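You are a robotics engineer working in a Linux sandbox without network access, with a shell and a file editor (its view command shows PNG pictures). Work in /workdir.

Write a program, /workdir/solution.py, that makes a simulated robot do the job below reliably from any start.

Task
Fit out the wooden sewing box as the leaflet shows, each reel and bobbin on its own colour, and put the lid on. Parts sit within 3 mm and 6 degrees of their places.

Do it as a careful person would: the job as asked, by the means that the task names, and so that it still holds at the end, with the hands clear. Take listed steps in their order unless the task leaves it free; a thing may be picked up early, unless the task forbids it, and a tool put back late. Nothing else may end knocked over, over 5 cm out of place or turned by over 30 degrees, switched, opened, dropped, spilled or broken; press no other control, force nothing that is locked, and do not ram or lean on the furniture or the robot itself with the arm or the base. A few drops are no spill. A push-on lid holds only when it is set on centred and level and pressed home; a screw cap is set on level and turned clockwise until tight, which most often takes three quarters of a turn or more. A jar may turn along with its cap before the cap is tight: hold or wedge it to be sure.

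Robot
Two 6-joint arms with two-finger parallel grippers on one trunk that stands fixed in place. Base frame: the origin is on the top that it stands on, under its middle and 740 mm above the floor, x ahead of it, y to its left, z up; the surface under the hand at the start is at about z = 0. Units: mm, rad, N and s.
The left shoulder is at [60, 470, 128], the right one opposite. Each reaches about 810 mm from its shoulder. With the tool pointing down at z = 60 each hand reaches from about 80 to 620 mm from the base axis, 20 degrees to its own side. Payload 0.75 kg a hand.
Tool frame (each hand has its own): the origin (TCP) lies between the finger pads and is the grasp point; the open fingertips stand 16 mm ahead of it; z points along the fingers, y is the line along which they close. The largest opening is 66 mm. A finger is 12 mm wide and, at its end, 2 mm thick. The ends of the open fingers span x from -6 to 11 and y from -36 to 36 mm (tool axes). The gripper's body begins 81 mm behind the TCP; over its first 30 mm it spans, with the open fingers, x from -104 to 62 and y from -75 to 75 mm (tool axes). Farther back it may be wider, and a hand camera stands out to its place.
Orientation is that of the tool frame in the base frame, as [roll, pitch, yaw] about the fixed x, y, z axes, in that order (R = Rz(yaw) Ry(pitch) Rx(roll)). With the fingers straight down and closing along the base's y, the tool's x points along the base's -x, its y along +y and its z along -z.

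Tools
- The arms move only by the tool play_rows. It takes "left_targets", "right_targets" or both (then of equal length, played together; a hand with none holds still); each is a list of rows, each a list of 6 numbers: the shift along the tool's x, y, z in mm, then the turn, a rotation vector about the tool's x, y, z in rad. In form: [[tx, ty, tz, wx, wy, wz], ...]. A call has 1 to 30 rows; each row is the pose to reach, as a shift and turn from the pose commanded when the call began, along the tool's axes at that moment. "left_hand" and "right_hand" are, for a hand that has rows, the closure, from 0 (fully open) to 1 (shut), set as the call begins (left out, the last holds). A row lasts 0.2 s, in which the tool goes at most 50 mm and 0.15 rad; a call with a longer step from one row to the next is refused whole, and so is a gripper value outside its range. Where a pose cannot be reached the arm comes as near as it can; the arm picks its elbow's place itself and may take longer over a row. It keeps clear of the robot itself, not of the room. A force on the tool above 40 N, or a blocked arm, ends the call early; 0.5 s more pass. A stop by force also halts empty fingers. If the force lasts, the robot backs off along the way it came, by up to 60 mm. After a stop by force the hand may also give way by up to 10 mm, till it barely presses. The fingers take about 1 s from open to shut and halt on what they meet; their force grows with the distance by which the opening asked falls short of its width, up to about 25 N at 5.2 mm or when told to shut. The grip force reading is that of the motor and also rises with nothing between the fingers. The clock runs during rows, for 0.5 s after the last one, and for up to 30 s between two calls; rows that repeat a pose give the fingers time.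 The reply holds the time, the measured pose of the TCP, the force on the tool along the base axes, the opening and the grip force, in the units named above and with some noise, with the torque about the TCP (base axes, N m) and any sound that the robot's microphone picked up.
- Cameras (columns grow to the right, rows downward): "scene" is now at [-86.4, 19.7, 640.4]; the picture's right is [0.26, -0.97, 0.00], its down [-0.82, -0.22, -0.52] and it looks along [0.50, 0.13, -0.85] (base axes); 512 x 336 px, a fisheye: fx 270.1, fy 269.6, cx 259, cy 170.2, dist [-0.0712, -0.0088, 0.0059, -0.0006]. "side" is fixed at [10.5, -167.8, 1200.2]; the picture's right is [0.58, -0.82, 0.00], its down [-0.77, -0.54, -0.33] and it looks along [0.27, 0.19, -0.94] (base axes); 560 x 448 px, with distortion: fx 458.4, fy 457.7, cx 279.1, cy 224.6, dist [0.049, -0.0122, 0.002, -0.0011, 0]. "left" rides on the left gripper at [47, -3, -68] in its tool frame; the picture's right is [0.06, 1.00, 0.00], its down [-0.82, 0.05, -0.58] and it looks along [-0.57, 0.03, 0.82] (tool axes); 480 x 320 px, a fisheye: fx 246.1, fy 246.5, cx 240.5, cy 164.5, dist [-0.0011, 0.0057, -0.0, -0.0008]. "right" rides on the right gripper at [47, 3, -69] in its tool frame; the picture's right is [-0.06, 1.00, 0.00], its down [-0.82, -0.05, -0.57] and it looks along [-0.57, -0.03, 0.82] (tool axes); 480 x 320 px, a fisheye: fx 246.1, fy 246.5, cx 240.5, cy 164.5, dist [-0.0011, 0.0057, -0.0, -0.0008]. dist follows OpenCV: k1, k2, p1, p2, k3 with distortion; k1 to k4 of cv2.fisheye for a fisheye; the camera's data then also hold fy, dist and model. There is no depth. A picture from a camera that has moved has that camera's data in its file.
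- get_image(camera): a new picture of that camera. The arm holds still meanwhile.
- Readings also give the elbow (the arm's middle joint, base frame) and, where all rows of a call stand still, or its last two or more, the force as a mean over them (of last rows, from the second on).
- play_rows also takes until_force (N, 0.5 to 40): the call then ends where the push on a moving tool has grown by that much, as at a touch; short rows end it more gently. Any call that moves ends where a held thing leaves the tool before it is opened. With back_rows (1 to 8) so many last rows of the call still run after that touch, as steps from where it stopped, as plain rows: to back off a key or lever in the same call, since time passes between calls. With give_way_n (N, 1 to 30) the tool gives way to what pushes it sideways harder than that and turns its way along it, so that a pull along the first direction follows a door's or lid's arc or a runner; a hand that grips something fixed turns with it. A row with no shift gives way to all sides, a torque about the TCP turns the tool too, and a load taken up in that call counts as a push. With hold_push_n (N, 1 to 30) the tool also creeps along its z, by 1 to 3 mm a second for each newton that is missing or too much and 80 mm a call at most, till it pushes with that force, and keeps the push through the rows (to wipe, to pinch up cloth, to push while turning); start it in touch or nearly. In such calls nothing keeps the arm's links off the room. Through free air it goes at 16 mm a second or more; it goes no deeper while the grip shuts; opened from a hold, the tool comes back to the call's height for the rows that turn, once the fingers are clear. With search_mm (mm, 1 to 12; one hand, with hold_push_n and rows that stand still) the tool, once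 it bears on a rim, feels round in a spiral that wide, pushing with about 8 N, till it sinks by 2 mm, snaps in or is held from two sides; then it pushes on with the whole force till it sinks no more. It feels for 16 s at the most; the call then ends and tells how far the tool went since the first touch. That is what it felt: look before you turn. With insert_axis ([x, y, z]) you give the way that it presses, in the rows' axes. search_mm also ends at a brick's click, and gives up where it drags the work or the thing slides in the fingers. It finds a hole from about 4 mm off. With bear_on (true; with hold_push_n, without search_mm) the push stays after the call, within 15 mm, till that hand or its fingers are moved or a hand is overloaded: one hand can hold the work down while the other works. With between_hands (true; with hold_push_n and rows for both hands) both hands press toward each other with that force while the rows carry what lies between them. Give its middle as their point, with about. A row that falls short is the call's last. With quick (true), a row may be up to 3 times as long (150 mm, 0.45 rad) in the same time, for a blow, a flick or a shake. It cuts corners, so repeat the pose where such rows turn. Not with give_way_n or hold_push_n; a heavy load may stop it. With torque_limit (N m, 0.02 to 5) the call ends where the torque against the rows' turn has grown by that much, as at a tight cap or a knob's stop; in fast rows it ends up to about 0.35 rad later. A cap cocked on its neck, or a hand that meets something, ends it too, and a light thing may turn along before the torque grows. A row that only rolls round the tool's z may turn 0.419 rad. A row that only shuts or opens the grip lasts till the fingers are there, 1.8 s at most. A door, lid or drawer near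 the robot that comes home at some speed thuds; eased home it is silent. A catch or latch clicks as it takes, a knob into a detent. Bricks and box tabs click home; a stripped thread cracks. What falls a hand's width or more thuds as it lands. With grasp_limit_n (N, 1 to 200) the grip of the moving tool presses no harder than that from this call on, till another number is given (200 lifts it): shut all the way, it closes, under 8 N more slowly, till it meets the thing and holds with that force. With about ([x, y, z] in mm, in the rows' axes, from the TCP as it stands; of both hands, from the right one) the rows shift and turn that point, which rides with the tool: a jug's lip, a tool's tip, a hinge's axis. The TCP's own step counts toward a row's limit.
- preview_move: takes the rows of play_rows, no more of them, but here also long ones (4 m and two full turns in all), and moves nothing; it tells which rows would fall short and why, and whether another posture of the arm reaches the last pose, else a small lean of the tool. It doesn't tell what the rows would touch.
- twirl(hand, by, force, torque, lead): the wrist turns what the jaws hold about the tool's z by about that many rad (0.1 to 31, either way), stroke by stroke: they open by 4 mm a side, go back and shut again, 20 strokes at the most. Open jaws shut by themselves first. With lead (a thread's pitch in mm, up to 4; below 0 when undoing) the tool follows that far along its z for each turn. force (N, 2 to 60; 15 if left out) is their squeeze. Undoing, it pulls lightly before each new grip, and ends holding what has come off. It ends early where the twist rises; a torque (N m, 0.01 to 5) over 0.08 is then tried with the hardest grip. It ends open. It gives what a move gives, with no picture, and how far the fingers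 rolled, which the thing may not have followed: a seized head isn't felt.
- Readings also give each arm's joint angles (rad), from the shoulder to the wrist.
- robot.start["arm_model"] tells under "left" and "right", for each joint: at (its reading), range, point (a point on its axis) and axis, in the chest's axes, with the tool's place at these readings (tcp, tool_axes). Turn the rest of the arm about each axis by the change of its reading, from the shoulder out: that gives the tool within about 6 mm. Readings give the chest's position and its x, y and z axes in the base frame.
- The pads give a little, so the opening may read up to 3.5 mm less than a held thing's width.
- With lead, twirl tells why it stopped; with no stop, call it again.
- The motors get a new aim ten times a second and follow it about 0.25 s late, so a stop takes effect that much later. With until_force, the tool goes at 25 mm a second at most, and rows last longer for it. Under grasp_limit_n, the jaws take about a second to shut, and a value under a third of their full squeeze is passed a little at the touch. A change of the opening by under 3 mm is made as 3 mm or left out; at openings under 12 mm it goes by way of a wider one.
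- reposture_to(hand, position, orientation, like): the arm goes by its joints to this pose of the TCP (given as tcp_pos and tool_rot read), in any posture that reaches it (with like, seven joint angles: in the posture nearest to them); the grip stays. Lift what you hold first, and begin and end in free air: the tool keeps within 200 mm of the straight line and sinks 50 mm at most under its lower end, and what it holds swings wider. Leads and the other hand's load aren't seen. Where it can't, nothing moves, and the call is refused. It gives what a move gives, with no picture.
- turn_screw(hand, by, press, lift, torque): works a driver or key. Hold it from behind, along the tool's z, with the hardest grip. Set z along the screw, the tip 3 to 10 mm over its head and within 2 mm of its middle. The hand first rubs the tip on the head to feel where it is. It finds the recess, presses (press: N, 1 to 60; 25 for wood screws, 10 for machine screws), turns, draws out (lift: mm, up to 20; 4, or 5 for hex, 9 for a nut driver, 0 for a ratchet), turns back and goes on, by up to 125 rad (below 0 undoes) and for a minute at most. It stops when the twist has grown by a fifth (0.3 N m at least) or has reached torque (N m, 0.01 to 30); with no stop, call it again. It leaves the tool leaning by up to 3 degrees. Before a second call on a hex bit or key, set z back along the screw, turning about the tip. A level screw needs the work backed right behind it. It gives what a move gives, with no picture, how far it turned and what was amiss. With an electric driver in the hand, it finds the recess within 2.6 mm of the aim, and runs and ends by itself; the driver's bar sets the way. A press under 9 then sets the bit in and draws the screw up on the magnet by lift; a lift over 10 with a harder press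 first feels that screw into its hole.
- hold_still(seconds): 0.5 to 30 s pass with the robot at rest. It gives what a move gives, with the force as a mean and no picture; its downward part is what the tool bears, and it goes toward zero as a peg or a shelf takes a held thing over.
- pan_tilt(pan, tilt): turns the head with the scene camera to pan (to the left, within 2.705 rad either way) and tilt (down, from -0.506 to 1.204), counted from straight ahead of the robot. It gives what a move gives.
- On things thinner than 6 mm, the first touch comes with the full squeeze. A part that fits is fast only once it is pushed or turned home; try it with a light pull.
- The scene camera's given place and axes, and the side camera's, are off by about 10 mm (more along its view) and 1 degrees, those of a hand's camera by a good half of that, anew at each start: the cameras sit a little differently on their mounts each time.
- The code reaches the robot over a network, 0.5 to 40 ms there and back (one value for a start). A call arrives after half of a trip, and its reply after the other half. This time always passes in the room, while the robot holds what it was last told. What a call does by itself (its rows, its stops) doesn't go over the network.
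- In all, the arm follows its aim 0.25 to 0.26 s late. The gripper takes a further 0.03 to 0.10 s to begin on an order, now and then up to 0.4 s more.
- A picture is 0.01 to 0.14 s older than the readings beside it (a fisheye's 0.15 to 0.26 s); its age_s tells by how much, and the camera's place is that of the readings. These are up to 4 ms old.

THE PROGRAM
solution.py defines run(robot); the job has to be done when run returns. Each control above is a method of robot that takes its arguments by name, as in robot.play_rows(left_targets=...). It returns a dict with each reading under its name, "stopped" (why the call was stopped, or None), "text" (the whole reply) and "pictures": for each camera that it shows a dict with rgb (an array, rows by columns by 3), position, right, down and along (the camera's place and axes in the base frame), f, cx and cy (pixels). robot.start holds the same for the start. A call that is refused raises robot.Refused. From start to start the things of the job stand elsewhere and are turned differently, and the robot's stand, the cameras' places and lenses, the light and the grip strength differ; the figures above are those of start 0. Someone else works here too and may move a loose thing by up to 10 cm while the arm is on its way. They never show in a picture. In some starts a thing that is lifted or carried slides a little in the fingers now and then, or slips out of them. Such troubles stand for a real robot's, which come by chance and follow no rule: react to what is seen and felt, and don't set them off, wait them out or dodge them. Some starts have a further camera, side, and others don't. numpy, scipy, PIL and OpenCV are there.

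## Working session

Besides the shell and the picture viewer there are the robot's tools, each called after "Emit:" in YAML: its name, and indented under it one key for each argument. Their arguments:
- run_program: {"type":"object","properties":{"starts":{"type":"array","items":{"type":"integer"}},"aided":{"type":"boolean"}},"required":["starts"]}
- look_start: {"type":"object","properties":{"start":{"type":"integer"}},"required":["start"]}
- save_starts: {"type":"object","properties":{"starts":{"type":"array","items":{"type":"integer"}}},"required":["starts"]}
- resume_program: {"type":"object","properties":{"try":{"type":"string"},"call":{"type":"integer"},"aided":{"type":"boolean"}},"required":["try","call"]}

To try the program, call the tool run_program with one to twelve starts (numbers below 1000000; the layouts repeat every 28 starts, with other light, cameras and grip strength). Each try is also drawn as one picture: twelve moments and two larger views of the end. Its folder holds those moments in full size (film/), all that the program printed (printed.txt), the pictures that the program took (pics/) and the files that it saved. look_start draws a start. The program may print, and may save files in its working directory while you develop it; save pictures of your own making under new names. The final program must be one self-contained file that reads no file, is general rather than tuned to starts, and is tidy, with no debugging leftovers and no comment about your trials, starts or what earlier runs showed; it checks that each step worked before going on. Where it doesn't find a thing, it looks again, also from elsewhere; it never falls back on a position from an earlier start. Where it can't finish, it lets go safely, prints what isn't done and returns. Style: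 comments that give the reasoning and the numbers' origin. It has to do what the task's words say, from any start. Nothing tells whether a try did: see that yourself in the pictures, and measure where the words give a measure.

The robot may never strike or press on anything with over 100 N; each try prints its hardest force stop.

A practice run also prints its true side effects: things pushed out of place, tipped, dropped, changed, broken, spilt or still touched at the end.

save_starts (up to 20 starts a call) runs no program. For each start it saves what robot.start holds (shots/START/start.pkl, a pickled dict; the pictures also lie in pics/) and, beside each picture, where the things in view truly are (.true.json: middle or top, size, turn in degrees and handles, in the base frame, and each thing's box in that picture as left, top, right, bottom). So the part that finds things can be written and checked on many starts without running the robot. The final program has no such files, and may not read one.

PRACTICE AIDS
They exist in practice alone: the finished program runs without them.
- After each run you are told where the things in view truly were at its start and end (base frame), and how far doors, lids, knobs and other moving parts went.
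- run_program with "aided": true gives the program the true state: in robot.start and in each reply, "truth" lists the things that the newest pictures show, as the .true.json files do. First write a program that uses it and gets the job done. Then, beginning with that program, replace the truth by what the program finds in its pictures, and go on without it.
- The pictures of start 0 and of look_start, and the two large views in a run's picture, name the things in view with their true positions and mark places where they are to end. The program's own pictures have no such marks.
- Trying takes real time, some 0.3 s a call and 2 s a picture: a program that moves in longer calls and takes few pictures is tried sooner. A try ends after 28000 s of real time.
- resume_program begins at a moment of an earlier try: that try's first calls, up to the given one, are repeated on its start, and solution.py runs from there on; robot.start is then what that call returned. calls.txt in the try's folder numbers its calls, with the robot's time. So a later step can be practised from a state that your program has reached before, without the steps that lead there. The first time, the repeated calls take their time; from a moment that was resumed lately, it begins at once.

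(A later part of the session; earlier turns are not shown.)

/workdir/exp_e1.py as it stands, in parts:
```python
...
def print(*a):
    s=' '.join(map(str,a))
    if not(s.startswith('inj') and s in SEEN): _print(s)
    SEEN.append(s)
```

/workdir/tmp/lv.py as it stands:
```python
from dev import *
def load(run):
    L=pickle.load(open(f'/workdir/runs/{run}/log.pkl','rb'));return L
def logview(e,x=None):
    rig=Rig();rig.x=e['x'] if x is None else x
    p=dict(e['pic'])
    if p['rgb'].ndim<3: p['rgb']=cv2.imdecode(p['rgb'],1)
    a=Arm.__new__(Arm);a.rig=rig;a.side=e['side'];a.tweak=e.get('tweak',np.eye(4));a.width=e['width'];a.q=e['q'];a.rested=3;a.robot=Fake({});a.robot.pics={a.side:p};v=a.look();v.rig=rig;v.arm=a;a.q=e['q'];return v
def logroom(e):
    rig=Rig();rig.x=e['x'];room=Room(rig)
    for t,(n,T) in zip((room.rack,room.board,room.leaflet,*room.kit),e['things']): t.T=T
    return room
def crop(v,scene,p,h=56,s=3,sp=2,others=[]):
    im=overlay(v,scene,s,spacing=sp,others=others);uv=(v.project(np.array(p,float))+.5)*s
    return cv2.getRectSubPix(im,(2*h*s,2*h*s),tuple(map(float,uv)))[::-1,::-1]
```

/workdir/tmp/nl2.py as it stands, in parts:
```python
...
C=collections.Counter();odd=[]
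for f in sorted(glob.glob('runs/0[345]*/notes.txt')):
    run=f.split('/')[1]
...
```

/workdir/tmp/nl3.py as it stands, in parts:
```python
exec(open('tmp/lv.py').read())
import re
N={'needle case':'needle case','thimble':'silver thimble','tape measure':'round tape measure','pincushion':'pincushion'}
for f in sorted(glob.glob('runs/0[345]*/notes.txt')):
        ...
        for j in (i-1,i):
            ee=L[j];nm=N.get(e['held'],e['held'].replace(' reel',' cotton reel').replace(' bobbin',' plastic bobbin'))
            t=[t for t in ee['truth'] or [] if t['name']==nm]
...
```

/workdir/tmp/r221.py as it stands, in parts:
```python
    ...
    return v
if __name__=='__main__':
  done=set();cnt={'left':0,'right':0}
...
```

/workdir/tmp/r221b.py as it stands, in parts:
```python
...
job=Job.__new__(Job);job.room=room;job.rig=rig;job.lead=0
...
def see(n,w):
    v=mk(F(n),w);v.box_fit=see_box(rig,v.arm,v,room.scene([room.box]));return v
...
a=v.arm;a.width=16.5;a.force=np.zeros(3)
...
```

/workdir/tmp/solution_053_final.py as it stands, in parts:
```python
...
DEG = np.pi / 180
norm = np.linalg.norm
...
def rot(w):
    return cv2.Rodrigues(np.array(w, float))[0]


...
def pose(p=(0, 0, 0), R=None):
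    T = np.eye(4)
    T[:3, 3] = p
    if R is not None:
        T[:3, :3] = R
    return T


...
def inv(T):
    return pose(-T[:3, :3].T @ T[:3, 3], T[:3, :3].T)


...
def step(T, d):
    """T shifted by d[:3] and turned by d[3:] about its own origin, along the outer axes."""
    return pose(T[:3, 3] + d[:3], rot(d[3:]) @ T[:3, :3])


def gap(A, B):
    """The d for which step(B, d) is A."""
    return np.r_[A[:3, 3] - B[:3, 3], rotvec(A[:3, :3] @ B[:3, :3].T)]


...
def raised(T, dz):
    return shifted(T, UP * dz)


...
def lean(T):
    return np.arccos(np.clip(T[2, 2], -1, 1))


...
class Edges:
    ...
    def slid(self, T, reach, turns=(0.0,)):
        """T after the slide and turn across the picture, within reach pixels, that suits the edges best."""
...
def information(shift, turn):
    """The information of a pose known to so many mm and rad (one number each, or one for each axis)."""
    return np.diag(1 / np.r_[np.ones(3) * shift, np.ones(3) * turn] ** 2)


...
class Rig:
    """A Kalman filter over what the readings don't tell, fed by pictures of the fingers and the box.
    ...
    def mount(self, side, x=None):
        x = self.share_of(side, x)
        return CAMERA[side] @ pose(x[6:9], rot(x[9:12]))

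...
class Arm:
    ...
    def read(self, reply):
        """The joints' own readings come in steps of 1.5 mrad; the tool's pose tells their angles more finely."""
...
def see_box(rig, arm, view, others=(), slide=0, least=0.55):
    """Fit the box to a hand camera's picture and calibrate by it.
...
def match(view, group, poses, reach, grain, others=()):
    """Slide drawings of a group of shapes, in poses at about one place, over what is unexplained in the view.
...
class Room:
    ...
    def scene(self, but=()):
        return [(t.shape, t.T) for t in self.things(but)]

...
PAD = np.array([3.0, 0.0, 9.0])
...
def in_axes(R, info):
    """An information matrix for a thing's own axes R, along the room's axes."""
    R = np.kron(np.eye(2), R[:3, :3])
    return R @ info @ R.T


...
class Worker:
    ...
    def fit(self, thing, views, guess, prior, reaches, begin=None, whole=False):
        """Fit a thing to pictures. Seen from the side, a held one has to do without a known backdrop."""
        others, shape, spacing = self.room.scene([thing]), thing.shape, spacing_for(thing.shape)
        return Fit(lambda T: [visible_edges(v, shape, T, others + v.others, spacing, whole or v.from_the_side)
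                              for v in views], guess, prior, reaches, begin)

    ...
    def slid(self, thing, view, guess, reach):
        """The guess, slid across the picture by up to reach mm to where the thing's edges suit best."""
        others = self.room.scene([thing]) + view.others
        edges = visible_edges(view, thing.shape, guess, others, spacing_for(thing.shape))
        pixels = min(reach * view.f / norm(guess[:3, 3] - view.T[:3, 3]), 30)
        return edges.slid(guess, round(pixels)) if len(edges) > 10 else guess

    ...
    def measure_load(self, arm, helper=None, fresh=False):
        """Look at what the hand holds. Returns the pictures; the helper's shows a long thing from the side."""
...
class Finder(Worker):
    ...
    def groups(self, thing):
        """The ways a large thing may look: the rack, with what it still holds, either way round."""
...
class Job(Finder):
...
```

```bash
cd /workdir; cat > tmp/r221c.py <<'E'
exec(open('tmp/r221b.py').read().split("for n in (857,859,862,885):")[0])
for n in (857,859):
    v=see(n,16.5);a.q=v.q;a.tweak=v.arm.tweak;job.look=lambda arm,slide=0:v
    job.measure_load(a,fresh=n==857)
H=a.first_hold.copy();rng=np.random.default_rng(0)
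v=see(862,16.5);a.q=v.q;a.tweak=v.arm.tweak
for k in range(14):
    a.hold=a.first_hold=step(H,rng.normal(size=6)*(.6,.3,.6,.008,.012,0));job.measure_load(a)
print('885 with the hold as measured before');v=see(885,16.5);a.q=v.q;a.tweak=v.arm.tweak
for k in range(4):
    a.hold=a.first_hold=step(H,rng.normal(size=6)*(.6,.3,.6,.008,.012,0));job.measure_load(a)
E
./py tmp/r221c.py; cat src/i_plan.py
```

```text
refit needle case 140 0.61 [-1.03  2.21  0.5 ]
refit needle case 140 0.63 [0.03 0.06 0.11]
True True [270.   176.27   0.6 ]
hold [ 3.44  0.36 49.  ] 179.37292053604313
load 69 0.75 0.75 [-0.06 -0.66 -0.76  0.8  -0.36 -0.  ] w 16.50
load 80 0.70 0.70 [-0.13 -0.11  0.12  0.12  0.01 -0.  ] w 16.50
load 77 0.49 0.72 [ -9.91   0.16  -7.76  -0.16 -17.83  -0.01] w 16.50
load 80 0.55 0.55 [-0.57  0.13 -0.12  0.12  0.16 -0.  ] w 16.50
load 75 0.29 0.69 [ -9.49   0.22  -8.49  -0.48 -20.67  -0.02] w 16.50
load 75 0.47 0.47 [-0.2  -0.06 -0.25 -0.15  0.29  0.  ] w 16.50
load 77 0.52 0.52 [-0.31  0.26 -0.08  0.16  0.13 -0.  ] w 16.50
load 76 0.53 0.53 [ 0.58  0.29  0.06  0.02 -0.01 -0.  ] w 16.50
load 75 0.44 0.69 [ -9.62   0.14  -7.52  -0.83 -17.44  -0.04] w 16.50
load 79 0.56 0.56 [-0.42  0.1   0.01  0.16 -0.09 -0.  ] w 16.50
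load 77 0.57 0.57 [-0.87  0.06 -0.26  0.08  0.18 -0.  ] w 16.50
load 78 0.49 0.70 [-10.55   0.07  -8.44  -1.04 -20.25  -0.04] w 16.50
load 76 0.50 0.50 [ 0.1   0.57 -0.25  0.16  0.23 -0.  ] w 16.50
load 78 0.58 0.58 [-0.79  0.17 -0.26  0.28  0.16 -0.  ] w 16.50
load 77 0.36 0.66 [-11.77   0.25  -9.76  -0.13 -20.76  -0.01] w 16.50
load 78 0.60 0.60 [-0.14 -0.09 -0.11 -0.09  0.15  0.  ] w 16.50
885 with the hold as measured before
load 73 0.38 0.62 [ 0.94 -0.32 -0.53  0.18  2.53 -0.  ] w 16.50
load 77 0.48 0.48 [-0.38 -0.09 -0.26  0.13  0.34 -0.  ] w 16.50
load 73 0.45 0.45 [-0.44  0.11 -0.26  0.2   0.3  -0.  ] w 16.50
load 78 0.28 0.61 [ 0.13  0.07 -0.53  1.43  2.38 -0.01] w 16.50
# ----------------------------------------------------------------------------------------------
# Choosing a grasp
# ----------------------------------------------------------------------------------------------
# The point between the pads that takes a part: the blades' middle, 7.5 mm from their tips.
PAD = np.array([3.0, 0.0, 9.0])
# A carried part's underside passes 12 mm over the box's rim.
CARRY_LEVEL = RIM + 12
TILTS = np.array([0, 8, -8, 16, -16, 24, -24, 32, -32, 40, -40, 46, -46, 52]) * DEG


def opening_to_take(room, span):
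    return min(span + room.gap, FULL_OPENING)


def opening_to_leave(span):
    return span + 4


def above(T, thing_T):
    """The tool's pose T, raised till the part that it holds at thing_T can be carried."""
    return T + np.outer([0, 0, 1, 0], [0, 0, 0, 1]) * max(CARRY_LEVEL - thing_T[2, 3], 25)


def way_in(T, thing_T):
    """The step that takes a tool at T 1 mm higher; at a thing that leans, without moving it across its pads."""
    way = UP - T[:3, 1] * T[2, 1] * (lean(thing_T) > 0.05)
    return way / max(way[2], 0.5)


def grasps(part, holds=None, tilts=TILTS, shallow=False, fine=False):
    """Poses of the tool on a part [grasp, alike, 4, 4] and their costs.

    Poses that are alike differ by a turn of the part that makes no difference to it.
    A shallow grasp, 4 mm nearer to the tips, keeps them off the table under a lying part.
    A fine search also rolls the hand sideways by 10 degrees, which takes its body 17 mm off a wall;
    it then goes a little lower, so that the higher finger still meets the part. Not so for a
    slender part, which such a grip would cock by more than it can lean without toppling."""
    if part.round:
        spins = [np.arange(0, 360, 5 if fine else 15) * DEG]
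    else:
        spins = [(a, a + np.pi) for a in (np.arange(12) * np.pi / 12 if part is LID else (0,))]
    rolls = (0, -10 * DEG, 10 * DEG) if fine and part.height < 2 * part.width else (0,)
    poses, costs = [], []
    for rank, (x, z) in enumerate(holds or part.holds):
        for tilt, roll in itertools.product(tilts, rolls):
            R = rot((roll, 0, 0)) @ pointing(0, tilt)
            G = pose((x, 0, z - abs(roll) * part.width / 4) - R @ (PAD + 4 * UP * shallow), R)
            poses += [[flat_pose(0, 0, 0, a) @ G for a in alike] for alike in spins]
            # The camera measures a held part best from a little to the side.
            costs += [12 * (tilt - 3 * DEG) ** 2 * (2 if tilt < 0 else 1) + (abs(x) / 15 if x else rank)] * len(spins)
    return np.array(poses), np.array(costs)


def span_of(part, G):
    """How much of a part lies between the pads of a tool at G, in the part's axes."""
    return part.height if abs(G[2, 1]) > 0.7 else part.width


def end_grasps(part):
    """As grasps, with the pads on a lying part's two ends."""
    turns = [rot((k * np.pi / 2, 0, 0)) for k in (-1, 1)]
    ends = [pose(UP * part.height / 2 - R @ (PAD + 4 * UP * (part.width < 25)), R) for R in turns]
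    return np.array([[flat_pose(0, 0, 0, a) @ G for a in np.arange(36) * np.pi / 18] for G in ends]), np.zeros(2)


def edge_grasps(part):
    """As grasps, with the fingertips on a lying divider's two long edges, 1 mm short of its far face."""
    turns = [rot((-np.pi / 2, 0, 0)) @ rot((0, 0, a)) for a in (0, np.pi)]
    places = np.linspace(-1, 1, 9) * (part.half_length - 12)
    poses = [pose((x, 1, part.height / 2) - R @ (PAD[0], 0, 16.5), R) for x in places for R in turns]
    return np.array([[G, flat_pose(0, 0, 0, np.pi) @ G] for G in poses]), np.repeat(np.abs(places) / 15, 2)


def squared(part, T):
    """A round part's pose, spun so that its y axis is level: pads that close along y are level then."""
    if not part.round or lean(T) < 0.05:
        return T
    y = unit(np.cross(UP, T[:3, 2]))
    return pose(T[:3, 3], np.stack([np.cross(y, T[:3, 2]), y, T[:3, 2]], 1))


def pose_costs(room, side, tools, thing, thing_T, opening, more=(), lenient=False, stretch=0):
    """What speaks against each of many tool poses at a part; infinite where the arm can't work so.

    stretch weighs against a straight elbow, with which the tool jumps about by 2.5 mm from aim to aim.
    A plan that is under way is judged leniently, so that each new measurement doesn't upset it."""
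    T = tools.reshape(-1, 4, 4)
    lifted = above(T, thing_T)
    q, q_lifted = room.rig.joints(side, T), room.rig.joints(side, lifted)
    spare = np.minimum(slack(side, q), slack(side, q_lifted))
    cost, ok = np.full(len(T), np.inf), np.flatnonzero(spare > (0 if lenient else 0.02))
    if len(ok):
        d = room.hand_distances(side, T[ok], q[ok], hand_balls(opening), [thing], more)
        # As a folded arm lifts, its elbow swings back toward the wall; that gets 5 mm more.
        links = link_balls(side, lifted[ok], q_lifted[ok])
        d = np.hstack([d] + [clearances(wall.shape, wall.T, *links) - 5 for wall in room.walls.values()])
        cost[ok] = (np.maximum(7 - d, 0) ** 2).sum(1) / 5 + np.maximum(20 - d, 0).sum(1) / 100
        cost[ok] += 150 * np.maximum(0.2 - spare[ok], 0) ** 2 + 0.05 * q[ok, 5] ** 2
        cost[ok] += stretch * np.maximum(1.25 - q[ok, 2], 0) ** 2 + 20 * np.minimum(q[ok, 1] + 0.35, 0) ** 2
        cost[ok[d.min(1) < (-1.5 if lenient else 0.5) - room.daring]] = np.inf
    # The robot's previews refuse a pose whose fingers it reads within some 138 mm of the shoulder's axis.
    for i in np.flatnonzero(np.isfinite(cost) & (norm(T[:, :2, 3] - SHOULDER[side][:2], axis=1) < 185)):
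        fingers = apply(chain(side, q[i])[0], [(0, k * opening / 2, -20) for k in (-1, 1)]) - SHOULDER[side]
        cost[i] += min(max(145 - norm(fingers[:, :2], axis=1).min(), 0) ** 2 / 10, 30)
    # Poses within 20 mm and 16 degrees of a refused one are left out; in a corner, within 4 degrees.
    for refused_side, refused in room.refused:
        off, turn = T - refused, 0.1 if room.cornered else 0.4
        alike = (norm(off[:, :3, 3], axis=1) < 20) & (norm(off[:, :3, :3], axis=(1, 2)) < turn)
        cost[alike & (side == refused_side)] += 30 if lenient else np.inf
    return cost.reshape(tools.shape[:-2])


def leave_costs(room, side, tools, thing, goal, onto, span, lenient=False):
    """What speaks against each of many tool poses for leaving a thing at goal."""
    part, opening = thing.shape, opening_to_leave(span)
    if onto != "seat":
        return pose_costs(room, side, tools, thing, goal, opening, lenient=lenient)
    stretch = 12 if part.round else 25 if part is LID else 50
    return pose_costs(room, side, tools, thing, goal, opening, lenient=lenient, stretch=stretch) \
        + 40 * lean(goal) + 2 * (goal[2, 3] - thing.seat[2, 3] - part.leaves[0][2, 3])


class Plan:
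    """Take a thing with the tool at take (in the thing's axes), and bring it to goal with the tool at leave.

    There it is fitted in its "seat", set on the "table", or passed to the other "hand"."""

    def __init__(self, cost, side, span, take, leave, goal, onto):
        self.cost, self.side, self.span = cost, side, span
        self.take, self.leave, self.goal, self.onto = take, leave, goal, onto


def plans(room, thing, start, goals, onto, sides=("left", "right"), more=(), among=None):
    """The ways to bring a thing from start to one of the goals in one grasp, the best first."""
    part, found, lying = thing.shape, [], lean(start) > 1
    G, base = among or grasps(part, shallow=lying and part.width < 25)
    flip, span = pose((0, 0, part.height), rot((np.pi, 0, 0))), span_of(part, G[0, 0])
    for side in sides:
        for turn in (np.eye(4), flip) if part.flips and lying else (np.eye(4),):
            take = pose_costs(room, side, start @ turn @ G, thing, start, opening_to_take(room, span), more)
            ok = np.flatnonzero(np.isfinite(take.min(1)))
            for goal in goals if len(ok) else ():
                leave = leave_costs(room, side, goal @ G[ok], thing, goal, onto, span)
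                for i, row in zip(ok, leave + base[ok, None] / (1 if onto == "seat" else 4)):
                    k = take[i].argmin()
                    found += [Plan(take[i, k] + row[j], side, span, turn @ G[i, k], G[i, j], goal, onto)
                              for j in np.argsort(row)[:2] if np.isfinite(row[j])]
    return sorted(found, key=lambda p: p.cost)


def seat_goals(room, thing):
    return [room.rig.box() @ thing.seat @ leave for leave in thing.shape.leaves]


def cheapest(options):
    return options[0].cost if options else np.inf


def free_spots(room, thing, sides, count):
    """Places on the table with room for the hand round them, which these arms reach at their ease."""
    spots = np.array([(x, y, 30.0) for x in range(140, 480, 20) for y in range(-320, 500, 20)])
    room_left = room.distances(spots[:, None], np.array([40.0]), [thing])[:, 1:].min(1)
    cost = np.where(room_left > thing.shape.width / 2 - 10, (30 - room_left) / 10, np.inf)
    for side in sides:
        cost += np.maximum(np.abs(norm((spots - SHOULDER[side])[:, :2], axis=1) - 390) - 70, 0) / 25
    chosen = []
    while len(chosen) < count and np.isfinite(cost.min()):
        chosen.append(spots[cost.argmin(), :2])
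        cost[norm(spots[:, :2] - chosen[-1], axis=1) < 55] = np.inf
    return chosen


def by_table(room, thing, start, side, count=6):
    """The best first move for standing a round part on the table, from where this arm can seat it."""
    best, seat = None, seat_goals(room, thing)
    goals = [flat_pose(*p) for p in free_spots(room, thing, {side, "left" if start[1, 3] > 0 else "right"}, count)]
    among = grasps(thing.shape, fine=True) if room.cornered and lean(start) < 1 else None
    firsts = plans(room, thing, start, goals, "table", among=among)
    for goal in goals:
        first = next((p for p in firsts if p.goal is goal), None)
        if first and (best is None or first.cost < best.cost):
            first.cost += cheapest(plans(room, thing, goal, seat, "seat", [side])) + 6
            best = first if best is None or first.cost < best.cost else best
    return [best] if best and np.isfinite(best.cost) else []


def by_turning(room, thing, start):
    """The best move for laying a lying part down where, and pointing so that, it can be stood up."""
    part, side = thing.shape, "left" if start[1, 3] > -30 else "right"
    steep, goals = grasps(part, tilts=TILTS[-5:], shallow=part.width < 25), []
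    for p in free_spots(room, thing, [side], 5):
        for yaw in np.arange(8) * np.pi / 4:
            goal = flat_pose(*p, part.width / 2, yaw) @ pose((-part.height / 2, 0, 0), rot((0, np.pi / 2, 0)))
            goals.append((cheapest(plans(room, thing, goal, [flat_pose(*p)], "table", [side], among=steep)), goal))
    holds = [(0, part.height * k) for k in (0.5, 0.3, 0.7)[:3 if part.height > 30 else 1]]
    across = grasps(part, holds, np.add.outer((-90, 90), np.arange(-48, 49, 4)).ravel() * DEG, part.width < 25)
    found = []
    for later, goal in sorted(goals, key=lambda g: g[0])[:6]:
        for among in (across, end_grasps(part)) if np.isfinite(later) else ():
            for plan in plans(room, thing, start, [goal], "table", among=among)[:1]:
                plan.cost += later
                found.append(plan)
    return sorted(found, key=lambda p: p.cost)


def by_hand(room, thing, start, side):
    """The best first move for passing a divider in the air to the arm on this side."""
    part, giver, best = thing.shape, "left" if side == "right" else "right", None
    goals = [flat_pose(x, 0, CARRY_LEVEL + 20, np.pi / 2) for x in (260, 330, 400)]
    ends = grasps(part, [(k * (part.half_length - 22), part.holds[0][1]) for k in (-1, 1)])
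    firsts = plans(room, thing, start, goals, "hand", [giver], among=ends) if lean(start) < 1 else []
    if not firsts:
        # One hand has its edges and the other is to have its faces: it is passed lying over halfway.
        goals = [pose((x, 0, CARRY_LEVEL + 30), rot((k * 40 * DEG, 0, 0))) for x in (300, 380) for k in (-1, 1)]
        firsts = plans(room, thing, start, goals, "hand", [giver], among=edge_grasps(part))
    # The giver has to lean well away toward its own side, to leave room for the taker.
    away = np.sign(SHOULDER[giver][1])
    for first in sorted(firsts, key=lambda p: p.cost - 0.2 * away * apply(p.goal @ p.leave, (0, 0, -100))[1])[:14]:
        T = first.goal @ first.leave
        figure = arm_figure(giver, T, room.rig.joints(giver, T), opening_to_leave(first.span))
        first.cost += cheapest(plans(room, thing, first.goal, seat_goals(room, thing), "seat", [side], [figure]))
        best = first if best is None or first.cost < best.cost else best
    return [best] if best and np.isfinite(best.cost) else []


def next_move(room, thing):
    """The best next move that brings a thing toward its seat, or None."""
    part, start, seats = thing.shape, squared(thing.shape, thing.T), seat_goals(room, thing)
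    options = plans(room, thing, start, seats, "seat")[:1] if lean(start) < (0.1 if part.round else 1) else []
    G, base = grasps(part)
    ease = {side: min((leave_costs(room, side, seat @ G, thing, seat, "seat", part.width).min(1) + base).min()
                      for seat in seats) for side in SHOULDER}
    for side in sorted(ease, key=ease.get):
        # A second grasp is a risk of its own: it pays only if it eases the seating by much.
        if ease[side] + 10 < cheapest(options) and part is not LID:
            options += by_table(room, thing, start, side) if part.round else by_hand(room, thing, start, side)
            options.sort(key=lambda p: p.cost)
    if not options and part.round:
        options = by_turning(room, thing, start) if lean(start) > 1 else plans(room, thing, start, seats, "seat")
    return options[0] if options else None
```

```bash
cd /workdir; cat > tmp/sw.py <<'E'
exec(open('tmp/lv.py').read())
from multiprocessing import Pool
cv2.setNumThreads(1)
N={'thimble':'silver thimble','tape measure':'round tape measure'}
def tn(n): return N.get(n,n.replace(' reel',' cotton reel').replace(' bobbin',' plastic bobbin'))
def setup(e):
    room=logroom(e);job=Job.__new__(Job);job.room=room;job.rig=room.rig
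    for t,s in zip(room.kit,e['seated']): t.seated=s
    v=logview(e);v.arm.rig=room.rig;v.others=[];room.rig.P=Rig().P*0.02
    see_box(room.rig,v.arm,v,room.scene([room.box]));return room,job,v
def one(c):
    run,i,l=c;L=load(run)['log'];e=L[i];room,job,v=setup(e);thing=next(t for t in room.kit if t.name==e['held'])
    if not thing.shape.round: return None
    tool=v.T@inv(room.rig.mount(e['side']));H=e['hold'];guess=tool@H
    loose=in_axes(tool,information((4,0.6,4),(0.03,0.12,0.01)))
    kept=job.fit(thing,[v],guess,in_axes(tool,information((0.4,0.3,0.4),0.006)),(4,3,2))
    B=[guess,job.slid(thing,v,guess,8),raised(guess,-5)]+[tool@pose(PAD,rot((0,a,0)))@pose(-PAD)@H for a in np.outer((1,2,3,4.5,6),(-.06,.06)).ravel()]
    Fs=[job.fit(thing,[v],guess,loose,(8,5,3,2),T) for T in B];ang=[norm(gap(f.T,guess)[3:]) for f in Fs]
    small=max([f.share for f,a in zip(Fs,ang) if a<.1]+[kept.share]);big=max([(f.share,a/DEG,lean(f.T)/DEG) for f,a in zip(Fs,ang) if a>=.1],default=(0,0,0))
    t=[t for t in e['truth'] or [] if t['name']==tn(e['held'])]
    return '%s %d %s fresh=%d kept %.2f small %.2f big %.2f ang %.0f | lean kept %.0f big %.0f true %s'%(run,i,e['held'],L[i-1]['held']!=e['held'],kept.share,small,*big[:2],lean(guess)/DEG,big[2],t and t[0].get('tilt',0))
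if __name__=='__main__':
  C=[]
  for f in sorted(glob.glob('runs/0[345]*/notes.txt')):
    run=f.split('/')[1]
    if run<'034': continue
    for l in open(f):
        if ' load ' in l and l.split()[3]!=l.split()[4]:
            a=np.array(l[l.index('[')+1:l.index(']')].split(),float)
            if abs(a[4])>5: C.append((run,int(l.split()[0])-1,l))
  with Pool(2) as p:
    for r in p.map(one,C,1):
        if r: print(r)
E
./py tmp/sw.py
```

```text
036_start111 125 blue bobbin fresh=0 kept 0.39 small 0.65 big 0.68 ang 11 | lean kept 0 big 10 true 1
036_start111 126 blue bobbin fresh=0 kept 0.47 small 0.58 big 0.00 ang 0 | lean kept 0 big 0 true 12
037_start122 95 green reel fresh=1 kept 0.42 small 0.42 big 0.61 ang 8 | lean kept 82 big 90 true 90
038_start111 141 needle case fresh=0 kept 0.44 small 0.50 big 0.70 ang 8 | lean kept 0 big 8 true 1
038_start113 267 needle case fresh=0 kept 0.54 small 0.66 big 0.77 ang 20 | lean kept 0 big 20 true 1
038_start116 114 yellow bobbin fresh=0 kept 0.45 small 0.73 big 0.69 ang 17 | lean kept 0 big 17 true 2
038_start122 142 red bobbin fresh=0 kept 0.35 small 0.35 big 0.69 ang 13 | lean kept 0 big 12 true 12
038_start99 119 red reel fresh=1 kept 0.45 small 0.62 big 0.52 ang 8 | lean kept 84 big 92 true 90
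039_start122 208 needle case fresh=1 kept 0.41 small 0.57 big 0.97 ang 11 | lean kept 90 big 78 true 90
039_start96 154 blue bobbin fresh=0 kept 0.40 small 0.46 big 0.74 ang 19 | lean kept 0 big 19 true 1
048_start202 170 needle case fresh=1 kept 0.30 small 0.48 big 0.66 ang 12 | lean kept 0 big 12 true 9
```

```bash
cd /workdir; for c in "036_start111 126" "038_start111 142" "038_start113 268" "038_start116 115" "038_start122 143" "039_start96 155"; do set -- $c; echo "== $c"; awk -v n=$2 '$1>=n-2 && $1<=n && ($2=="arrive"||$2=="over"||$2=="load"||$2=="attempts")' runs/$1/notes.txt | cut -c1-40 | tr '\n' '|'; echo; done; cat >> tmp/nl2.py <<'E'
E
python - <<'E'
import glob,re,numpy as np
R={'thimble':[], 'needle case':[]}
for f in sorted(glob.glob('/workdir/runs/0[345]*/notes.txt')):
    if f.split('/')[3]<'034': continue
    for l in open(f):
        m=re.match(r' *(\d+) sits (thimble|needle case) (\d+) (\d+) (\S+) (\S+) (\S+) (\S+) (\S+)',l)
        if m: R[m[2]].append([float(x) for x in m.groups()[2:]])
np.set_printoptions(precision=2,suppress=True)
for k,r in R.items():
    r=np.array(r)
    for n in (1,2,3,4):
        s=r[r[:,0]==n]
        if len(s): print(k,n,len(s),'share',np.percentile(s[:,2],[0,5,25,50,95]),'exact',np.percentile(s[:,3],[0,5,25,50]),'lean',np.percentile(s[:,6],[50,95,100]))
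E
```

```text
== 036_start111 126
125 load 60 0.55 0.55 [-0.   0.2  0.4  0|126 load 52 0.44 0.66 [  1.7  -0.2  -2.1|126 arrive [(673, (0.82))]|
== 038_start111 142
141 load 116 0.63 0.63 [ 0.2  0.1 -0.3  |142 load 100 0.44 0.66 [ 0.4 -0.2  2.4  |142 arrive [(591, (0.91))]|
== 038_start113 268
266 load 82 0.71 0.71 [ 0.9 -0.1  0.8 -0|267 load 93 0.67 0.67 [ 0.3  0.4 -0.3  0|267 arrive [(577, (0.76))]|268 load 87 0.40 0.85 [ -9.6   0.1 -11.4|268 over 37.87|268 attempts 1|
== 038_start116 115
113 load 59 0.69 0.69 [-0.3  0.3  0.2 -0|114 load 45 0.56 0.56 [-0.   0.1 -0.1 -0|114 arrive [(568, (0.92))]|115 load 44 0.43 0.69 [ 0.9  0.1  0.2 -0|115 over 21.54|115 attempts 1|
== 038_start122 143
141 load 68 0.40 0.60 [-2.4  0.2  3.3 -0|141 arrive [(417, (0.93))]|142 load 67 0.30 0.30 [-0.1  0.  -0.  -0|142 over 17.43|143 load 66 0.33 0.70 [ -0.5  -0.   -3.2|143 over 20.31|
== 039_start96 155
153 load 58 0.62 0.62 [-0.2  0.2  0.5  0|154 load 48 0.67 0.67 [-0.2 -0.  -0.1 -0|154 arrive [(740, (0.81))]|155 load 47 0.43 0.74 [  1.4  -0.5  -5.2|155 over 21.60|
thimble 1 68 share [0.69 0.82 0.87 0.91 0.98] exact [0.43 0.53 0.61 0.7 ] lean [0.97 2.78 4.41]
thimble 2 126 share [0.73 0.76 0.82 0.85 0.92] exact [0.42 0.61 0.73 0.8 ] lean [ 1.65  5.44 10.86]
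thimble 3 12 share [0.7  0.71 0.73 0.78 0.86] exact [0.48 0.51 0.64 0.68] lean [3.54 6.5  6.61]
thimble 4 6 share [0.68 0.68 0.69 0.7  0.8 ] exact [0.49 0.51 0.58 0.64] lean [2.19 3.93 3.93]
needle case 1 68 share [0.44 0.53 0.59 0.69 0.9 ] exact [0.37 0.44 0.55 0.59] lean [1.61 3.68 4.9 ]
needle case 2 98 share [0.5  0.59 0.7  0.78 0.89] exact [0.47 0.53 0.63 0.74] lean [2.25 5.19 6.56]
needle case 3 6 share [0.67 0.67 0.69 0.74 0.79] exact [0.58 0.59 0.64 0.7 ] lean [2.74 5.65 6.45]
needle case 4 1 share [0.68 0.68 0.68 0.68 0.68] exact [0.63 0.63 0.63 0.63] lean [5.11 5.11 5.11]
```

```bash
cd /workdir && ls && ls src && wc -l src/* && cmp solution.py tmp/solution_053_final.py && echo same
```

```text
__pycache__
build
common.py
dev.py
devhead.py
devtail.py
exp1.py
exp2.py
exp3.py
exp4.py
exp40.py
exp5.py
exp6.py
exp7.py
exp8.py
exp_d1.py
exp_d2.py
exp_e1.py
exp_inject.py
exp_map.py
exp_open.py
exp_prev.py
exp_roll.py
exp_x.py
explib.py
explib2.py
final.py
head.txt
mkfinal
pics
py
runs
shots
solution.py
src
start0
tmp
a_geom.py
b_shape.py
c_fit.py
d_chain.py
e_things.py
f_arm.py
g_box.py
g_match.py
h_room.py
i_plan.py
j_worker.py
k_find.py
l_job.py
   146 src/a_geom.py
   171 src/b_shape.py
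   149 src/c_fit.py
    60 src/d_chain.py
   201 src/e_things.py
   282 src/f_arm.py
    44 src/g_box.py
   195 src/g_match.py
   110 src/h_room.py
   242 src/i_plan.py
   253 src/j_worker.py
   509 src/k_find.py
   498 src/l_job.py
  2860 total
same
```

```bash
cd /workdir && cat src/j_worker.py
```

```text
# ----------------------------------------------------------------------------------------------
# Moving the hands about and measuring with their cameras
# ----------------------------------------------------------------------------------------------
PARK = {"left": pose((320, 420, 240), pointing()), "right": pose((320, -420, 240), pointing())}


def camera_pose(target, azimuth, slant, distance):
    """The tool's pose for a look at target: toward azimuth, slant off the vertical, from that far.

    The camera looks 35 degrees off the fingers; the target comes 12 degrees off its axis, clear of them."""
    R = pointing(azimuth, slant - 23 * DEG)
    ray = np.array([np.cos(azimuth) * np.sin(slant), np.sin(azimuth) * np.sin(slant), -np.cos(slant)])
    return pose(target - ray * distance - R @ (47, 0, -68.5), R)


def bearing(side, point):
    return np.arctan2(point[1] - SHOULDER[side][1], point[0] - SHOULDER[side][0])


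def spacing_for(shape):
    return 1.3 if shape.round else 2.5


def in_axes(R, info):
    """An information matrix for a thing's own axes R, along the room's axes."""
    R = np.kron(np.eye(2), R[:3, :3])
    return R @ info @ R.T


def between_pads(hold):
    """A divider's pose in the tool's axes, put square to the flat pads and midway between them."""
    x, y = unit(hold[:3, 0] * (1, 0, 1)), np.array([0, np.sign(hold[1, 1]), 0])
    return pose(hold[:3, 3] * (1, 0, 1), np.stack([x, y, np.cross(x, y)], 1))


class Worker:
    def __init__(self, robot):
        self.robot, self.rig = robot, Rig()
        self.room = Room(self.rig)
        self.arms = {side: Arm(robot, self.rig, side) for side in SHOULDER}
        self.arms["left"].mate, self.arms["right"].mate = self.arms["right"], self.arms["left"]

    def figure(self, arm):
        return arm_figure(arm.side, arm.tool, arm.q, arm.width)

    def clearance(self, arm, T, q):
        """The least distance of the arm and its load from anything, for each pose T with joints q."""
        balls = hand_balls(arm.width)
        if arm.held:
            load = outline_balls(arm.held.shape)
            balls = np.vstack([balls, np.c_[apply(arm.hold, load[:, :3]), load[:, 3]]])
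        # The other arm gets 17 mm more: its errors add to this one's, and its figure is rough.
        shape, place = self.figure(arm.mate)
        shape.solids = np.array(shape.solids) + (0, 0, 0, 0, 0, 17, 17)
        return self.room.hand_distances(arm.side, T, q, balls, [arm.held], [(shape, place)]).min(1)

    def arch(self, arm, start, end, margin, count):
        """A way between two sets of joint angles, arched as high as it takes to keep a margin; or None."""
        s = np.linspace(0, 1, 41)[:, None]
        low, high = np.minimum(RANGE[arm.side][0], start), np.maximum(RANGE[arm.side][1], start)
        # By how much the shoulder and the elbow are lifted on the way, the slightest first.
        arches = [(0, 0), (0, 0.12), (0.12, 0.12), (0, 0.35), (0.06, 0),
                  (0.25, -0.15), (0.25, 0.3), (0.5, -0.35), (0.55, 0)]
        for steep, (shoulder, elbow) in itertools.product((1.5, 6), arches[:count]):
            arch = np.minimum(1, steep * np.sin(np.pi * s)) * (0, -shoulder, -elbow, 0, shoulder + elbow, 0)
            path = np.clip(start + s * (end - start) + arch, low, high)
            tools = np.array([self.rig.tool(arm.side, q) for q in path])
            d = self.clearance(arm, tools, path)
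            gone = np.r_[0, np.cumsum(norm(np.diff(tools[:, :3, 3], axis=0), axis=1))]
            # Where the way begins or ends closer than the margin, it only has to gain room from there.
            ramp = np.minimum(d[0] + gone / 10, d[-1] + (gone[-1] - gone) / 10) - 1
            if (d > np.minimum(margin, ramp)).all() and (count == len(arches) or d[-1] > margin):
                return path
        return None

    def route(self, arm, T):
        """The joints' way to T, or None. If need be the arm swings round in an upright posture, clear of the wall."""
        start, end = arm.q, self.rig.joints(arm.side, T)
        if not np.isfinite(end).all():
            return None
        half, inward = (start + end) / 2, -0.5 * np.sign(SHOULDER[arm.side][1])
        swings = [half[[0, 5]]], [start[[0, 5]], end[[0, 5]]], [(inward, start[5]), (inward, end[5])]
        detours = [[]] + [[np.array([waist, shoulder, elbow, 0, np.pi - shoulder - elbow, roll]) for waist, roll in by]
                          for shoulder, elbow in ((-0.05, 1.55), (0.15, 1.25), (-0.25, 1.6), (0.1, 1.75))
                          for by in swings]
        # 8 mm to spare; or else 3, or as much as the arm has now.
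        for margin in (8, min(3, self.clearance(arm, arm.tool[None], start[None])[0] - 1)):
            for stops in detours:
                path = start[None]
                for stop in [*stops, end]:
                    leg = self.arch(arm, path[-1], stop, margin, 9 if stop is end else 4)
                    if leg is None:
                        break
                    path = np.vstack([path, leg[1:]])
                else:
                    return path
        return None

    def travel(self, arm, T, rest=3, **options):
        path = self.route(arm, T)
        if path is None:
            raise Trouble("there is no clear way for the " + arm.side + " arm")
        arm.tweak = np.eye(4)
        arm.follow(path, 42, rest, **options)
        self.carry(arm)

    def carry(self, arm):
        if arm.held:
            arm.held.T = arm.tool @ arm.hold

    def rise(self, arm, rest=0):
        """Lift the hand straight up, till it and its load are over the box's rim and over the lid's knob."""
        pad, lid = apply(arm.tool, PAD), self.room.kit[-1]
        lowest, level = pad[2] - 9, CARRY_LEVEL
        if arm.held:
            lowest = min(lowest, apply(arm.tool @ arm.hold, outline_balls(arm.held.shape)[:, :3])[:, 2].min())
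        elif lid in self.room.things() and norm((lid.middle - pad)[:2]) < 60:
            level = max(level, lid.T[2, 3] + LID.height + 12)
        lift = level - lowest
        while lift > 3 and slack(arm.side, arm.joints(raised(arm.tool, lift))) < -0.02:
            lift -= 3
        if lift > 3:
            arm.line(raised(arm.tool, lift), 25, rest)
        self.carry(arm)

    def park(self, arm):
        if norm(arm.tool[:3, 3] - PARK[arm.side][:3, 3]) > 40:
            self.rise(arm)
            self.travel(arm, PARK[arm.side], 0)

    def go_and_look(self, arm, poses, slide=0):
        """A picture from the first of these tool poses that the arm can get to, or None."""
        self.rise(arm)
        poses = np.array(poses)
        q = self.rig.joints(arm.side, poses)
        ok = np.flatnonzero(slack(arm.side, q) > 0.04)
        for i in ok[self.clearance(arm, poses[ok], q[ok]) > 18][:4] if len(ok) else ():
            try:
                self.travel(arm, poses[i], **arm.opened(FULL_OPENING))
                return self.look(arm, slide)
            except Trouble:
                continue
        return None

    def look(self, arm, slide=0):
        """A picture, placed by the box if enough of that is in it."""
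        view = arm.look()
        self.carry(arm)
        view.others = [self.figure(arm.mate)]
        # The lid's glass dims the box's edges, the most for the hand that holds the lid.
        least = {arm.held: 0.35, arm.mate.held: 0.48}.get(self.room.kit[-1], 0.55)
        view.box_fit = see_box(self.rig, arm, view, self.room.scene([self.room.box]) + view.others, slide, least)
        return view

    def fit(self, thing, views, guess, prior, reaches, begin=None, whole=False):
        """Fit a thing to pictures. Seen from the side, a held one has to do without a known backdrop."""
        others, shape, spacing = self.room.scene([thing]), thing.shape, spacing_for(thing.shape)
        return Fit(lambda T: [visible_edges(v, shape, T, others + v.others, spacing, whole or v.from_the_side)
                              for v in views], guess, prior, reaches, begin)

    def swung(self, arm, view, tool, guess):
        """The guess for a held thing, after the swing and slide between the pads that suits a side view best."""
        others, pad, span = self.room.scene([arm.held]) + view.others, tool @ pose(PAD), np.linspace(-1, 1, 81)
        # A slide is sought within 16 mm of where the thing was to be grasped, so that errors can't add up.
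        held_at = apply(inv(guess), pad[:3, 3])[0]
        slides = held_at - np.copysign(apply(arm.plan.leave, PAD)[0], held_at) + 16 * span
        for swings, along, up in ((24 * span, [0], 9 * span[::5]), (1.2 * span[::10], [0], 3 * span[::10]),
                                  ([0], slides, [0])):
            edges = visible_edges(view, arm.held.shape, guess, others, 3 if len(up) > 1 else 1.5, True)
            if len(along) > 1:
                # Only the ends and the notches tell of a slide. The notches count threefold, for an end
                # may stand right before a like edge of the box.
                weights = (np.abs(edges.D[:, 0]) < 0.5) * np.where(np.abs(edges.P[:, 0]) < 50, 3, 1)
                edges = Edges(view, *(np.repeat(a, weights, 0) for a in (edges.P, edges.D, edges.change)))
            if len(edges) > 20:
                slips = np.array(list(itertools.product(swings, along, up)))
                poses = np.array([shifted(pad @ pose(R=rot((0, a * DEG, 0))) @ inv(pad) @ guess,
                                          guess[:3, :3] @ (x, 0, z)) for a, x, z in slips])
                moves = view.project(placed(poses, edges.P))
                score = edges.suits(guess, 70, moves - edges.where(guess)[0]) - np.abs(slips) @ (0.002, 0.006, 0.006)
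                guess = poses[score.argmax()]
        return guess

    def slid(self, thing, view, guess, reach):
        """The guess, slid across the picture by up to reach mm to where the thing's edges suit best."""
        others = self.room.scene([thing]) + view.others
        edges = visible_edges(view, thing.shape, guess, others, spacing_for(thing.shape))
        pixels = min(reach * view.f / norm(guess[:3, 3] - view.T[:3, 3]), 30)
        return edges.slid(guess, round(pixels)) if len(edges) > 10 else guess

    def refit(self, thing, views, spread):
        """Measure a thing at rest anew, within some spread (mm) of where it was.

        Returns whether it is there; None if the pictures don't tell."""
        tipped = 0.05 < lean(thing.T) < 1.4
        turn = (0.08, 0.08, 0.05) if tipped else (0.012, 0.012, 0.05) if lean(thing.T) < 1 else (0.04, 0.04, 0.15)
        prior = information((spread, spread, 2), turn)
        # Away from the rack's 8 mm floor, a divider may be darker than the table behind it or, over a shadow, lighter.
        whole = thing.shape.flat and abs(thing.T[2, 3] - 8) > 4
        fits = [self.fit(thing, views, thing.T, prior, (4, 3, 2), begin, whole)
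                for begin in (thing.T, self.slid(thing, views[-1], thing.T, 1.5 * spread))]
        fit = max(fits, key=lambda f: f.share)
        note("refit", thing.name, fit.count, fit.share, gap(fit.T, thing.T)[:3])
        if fit.count < 15 or fit.share < 0.35:
            return False if fit.count > 40 and fit.share < 0.15 else None
        thing.T = fit.T
        return True

    def stands(self, thing, view):
        """Whether a view shows a large thing within some 8 mm of its place on the table."""
        prior = information((4, 4, 1), (0.005, 0.005, 0.04))
        fits = [self.fit(thing, [view], thing.T, prior, (6, 4, 2), begin)
                for begin in (thing.T, self.slid(thing, view, thing.T, 8))]
        note("stands", [(fit.count, round(fit.share, 2)) for fit in fits])
        return any(fit.count < 30 or fit.share > 0.38 for fit in fits)

    def measure_load(self, arm, helper=None, fresh=False):
        """Look at what the hand holds. Returns the pictures; the helper's shows a long thing from the side."""
        thing, part, eyes = arm.held, arm.held.shape, [arm, helper] if helper else [arm]
        if not arm.holds():
            raise Trouble("the " + thing.name + " has slipped from the fingers")
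        views = [self.look(eye) for eye in eyes]
        for eye, view in zip(eyes, views):
            anchor(self.rig, eye, view)
            view.from_the_side = eye is helper
        tool = views[0].T @ inv(self.rig.mount(arm.side))
        edge_on = part.flat and arm.width < 10
        guess = tool @ (between_pads(arm.first_hold) if edge_on else arm.first_hold)
        # The pads fix the thing along their y; along x and z, and about y, it can slip.
        close = information((1.5, 0.6, 1.5), (0.02, 0.02, 0.01)) if fresh else information((0.4, 0.3, 0.4), 0.006)
        loose = in_axes(tool, information((4, 0.6, 4), (0.03, 0.12, 0.01)))
        if helper:
            guess = self.swung(arm, views[1], tool, guess)
            close = information((1.5, 0.4, 1.5), (0.006, 0.02, 0.006))
        fit = kept = self.fit(thing, views, guess, in_axes(tool, close), (4, 3, 2))
        # Chance may suit a few edges better elsewhere, so it takes a clear gain to believe in a slip.
        # A divider is seen edge on by the hand that holds it: only the helper can tell how that has slipped.
        if kept.share < 0.62 and not helper and not edge_on:
            begins = [guess, self.slid(thing, views[0], guess, 8), raised(guess, -5)]
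            begins += [tool @ pose(PAD, rot((0, a, 0))) @ pose(-PAD) @ arm.first_hold
                       for a in np.outer((1, 2, 3, 4.5, 6), (-0.06, 0.06)).ravel() if kept.share < 0.5]
            moved = max((self.fit(thing, views, guess, loose, (8, 5, 3, 2), T) for T in begins), key=lambda f: f.share)
            if moved.share > max(kept.share + 0.2, 0.55):
                fit = moved
        note("load", kept.count, kept.share, fit.share, gap(inv(tool) @ fit.T, arm.first_hold) * (1, 1, 1, 57, 57, 57), "w", arm.width)
        if fit.share > 0.25:
            arm.hold = inv(tool) @ fit.T
            if fresh or helper or fit is not kept:
                arm.first_hold = arm.hold
        self.carry(arm)
        return views
```

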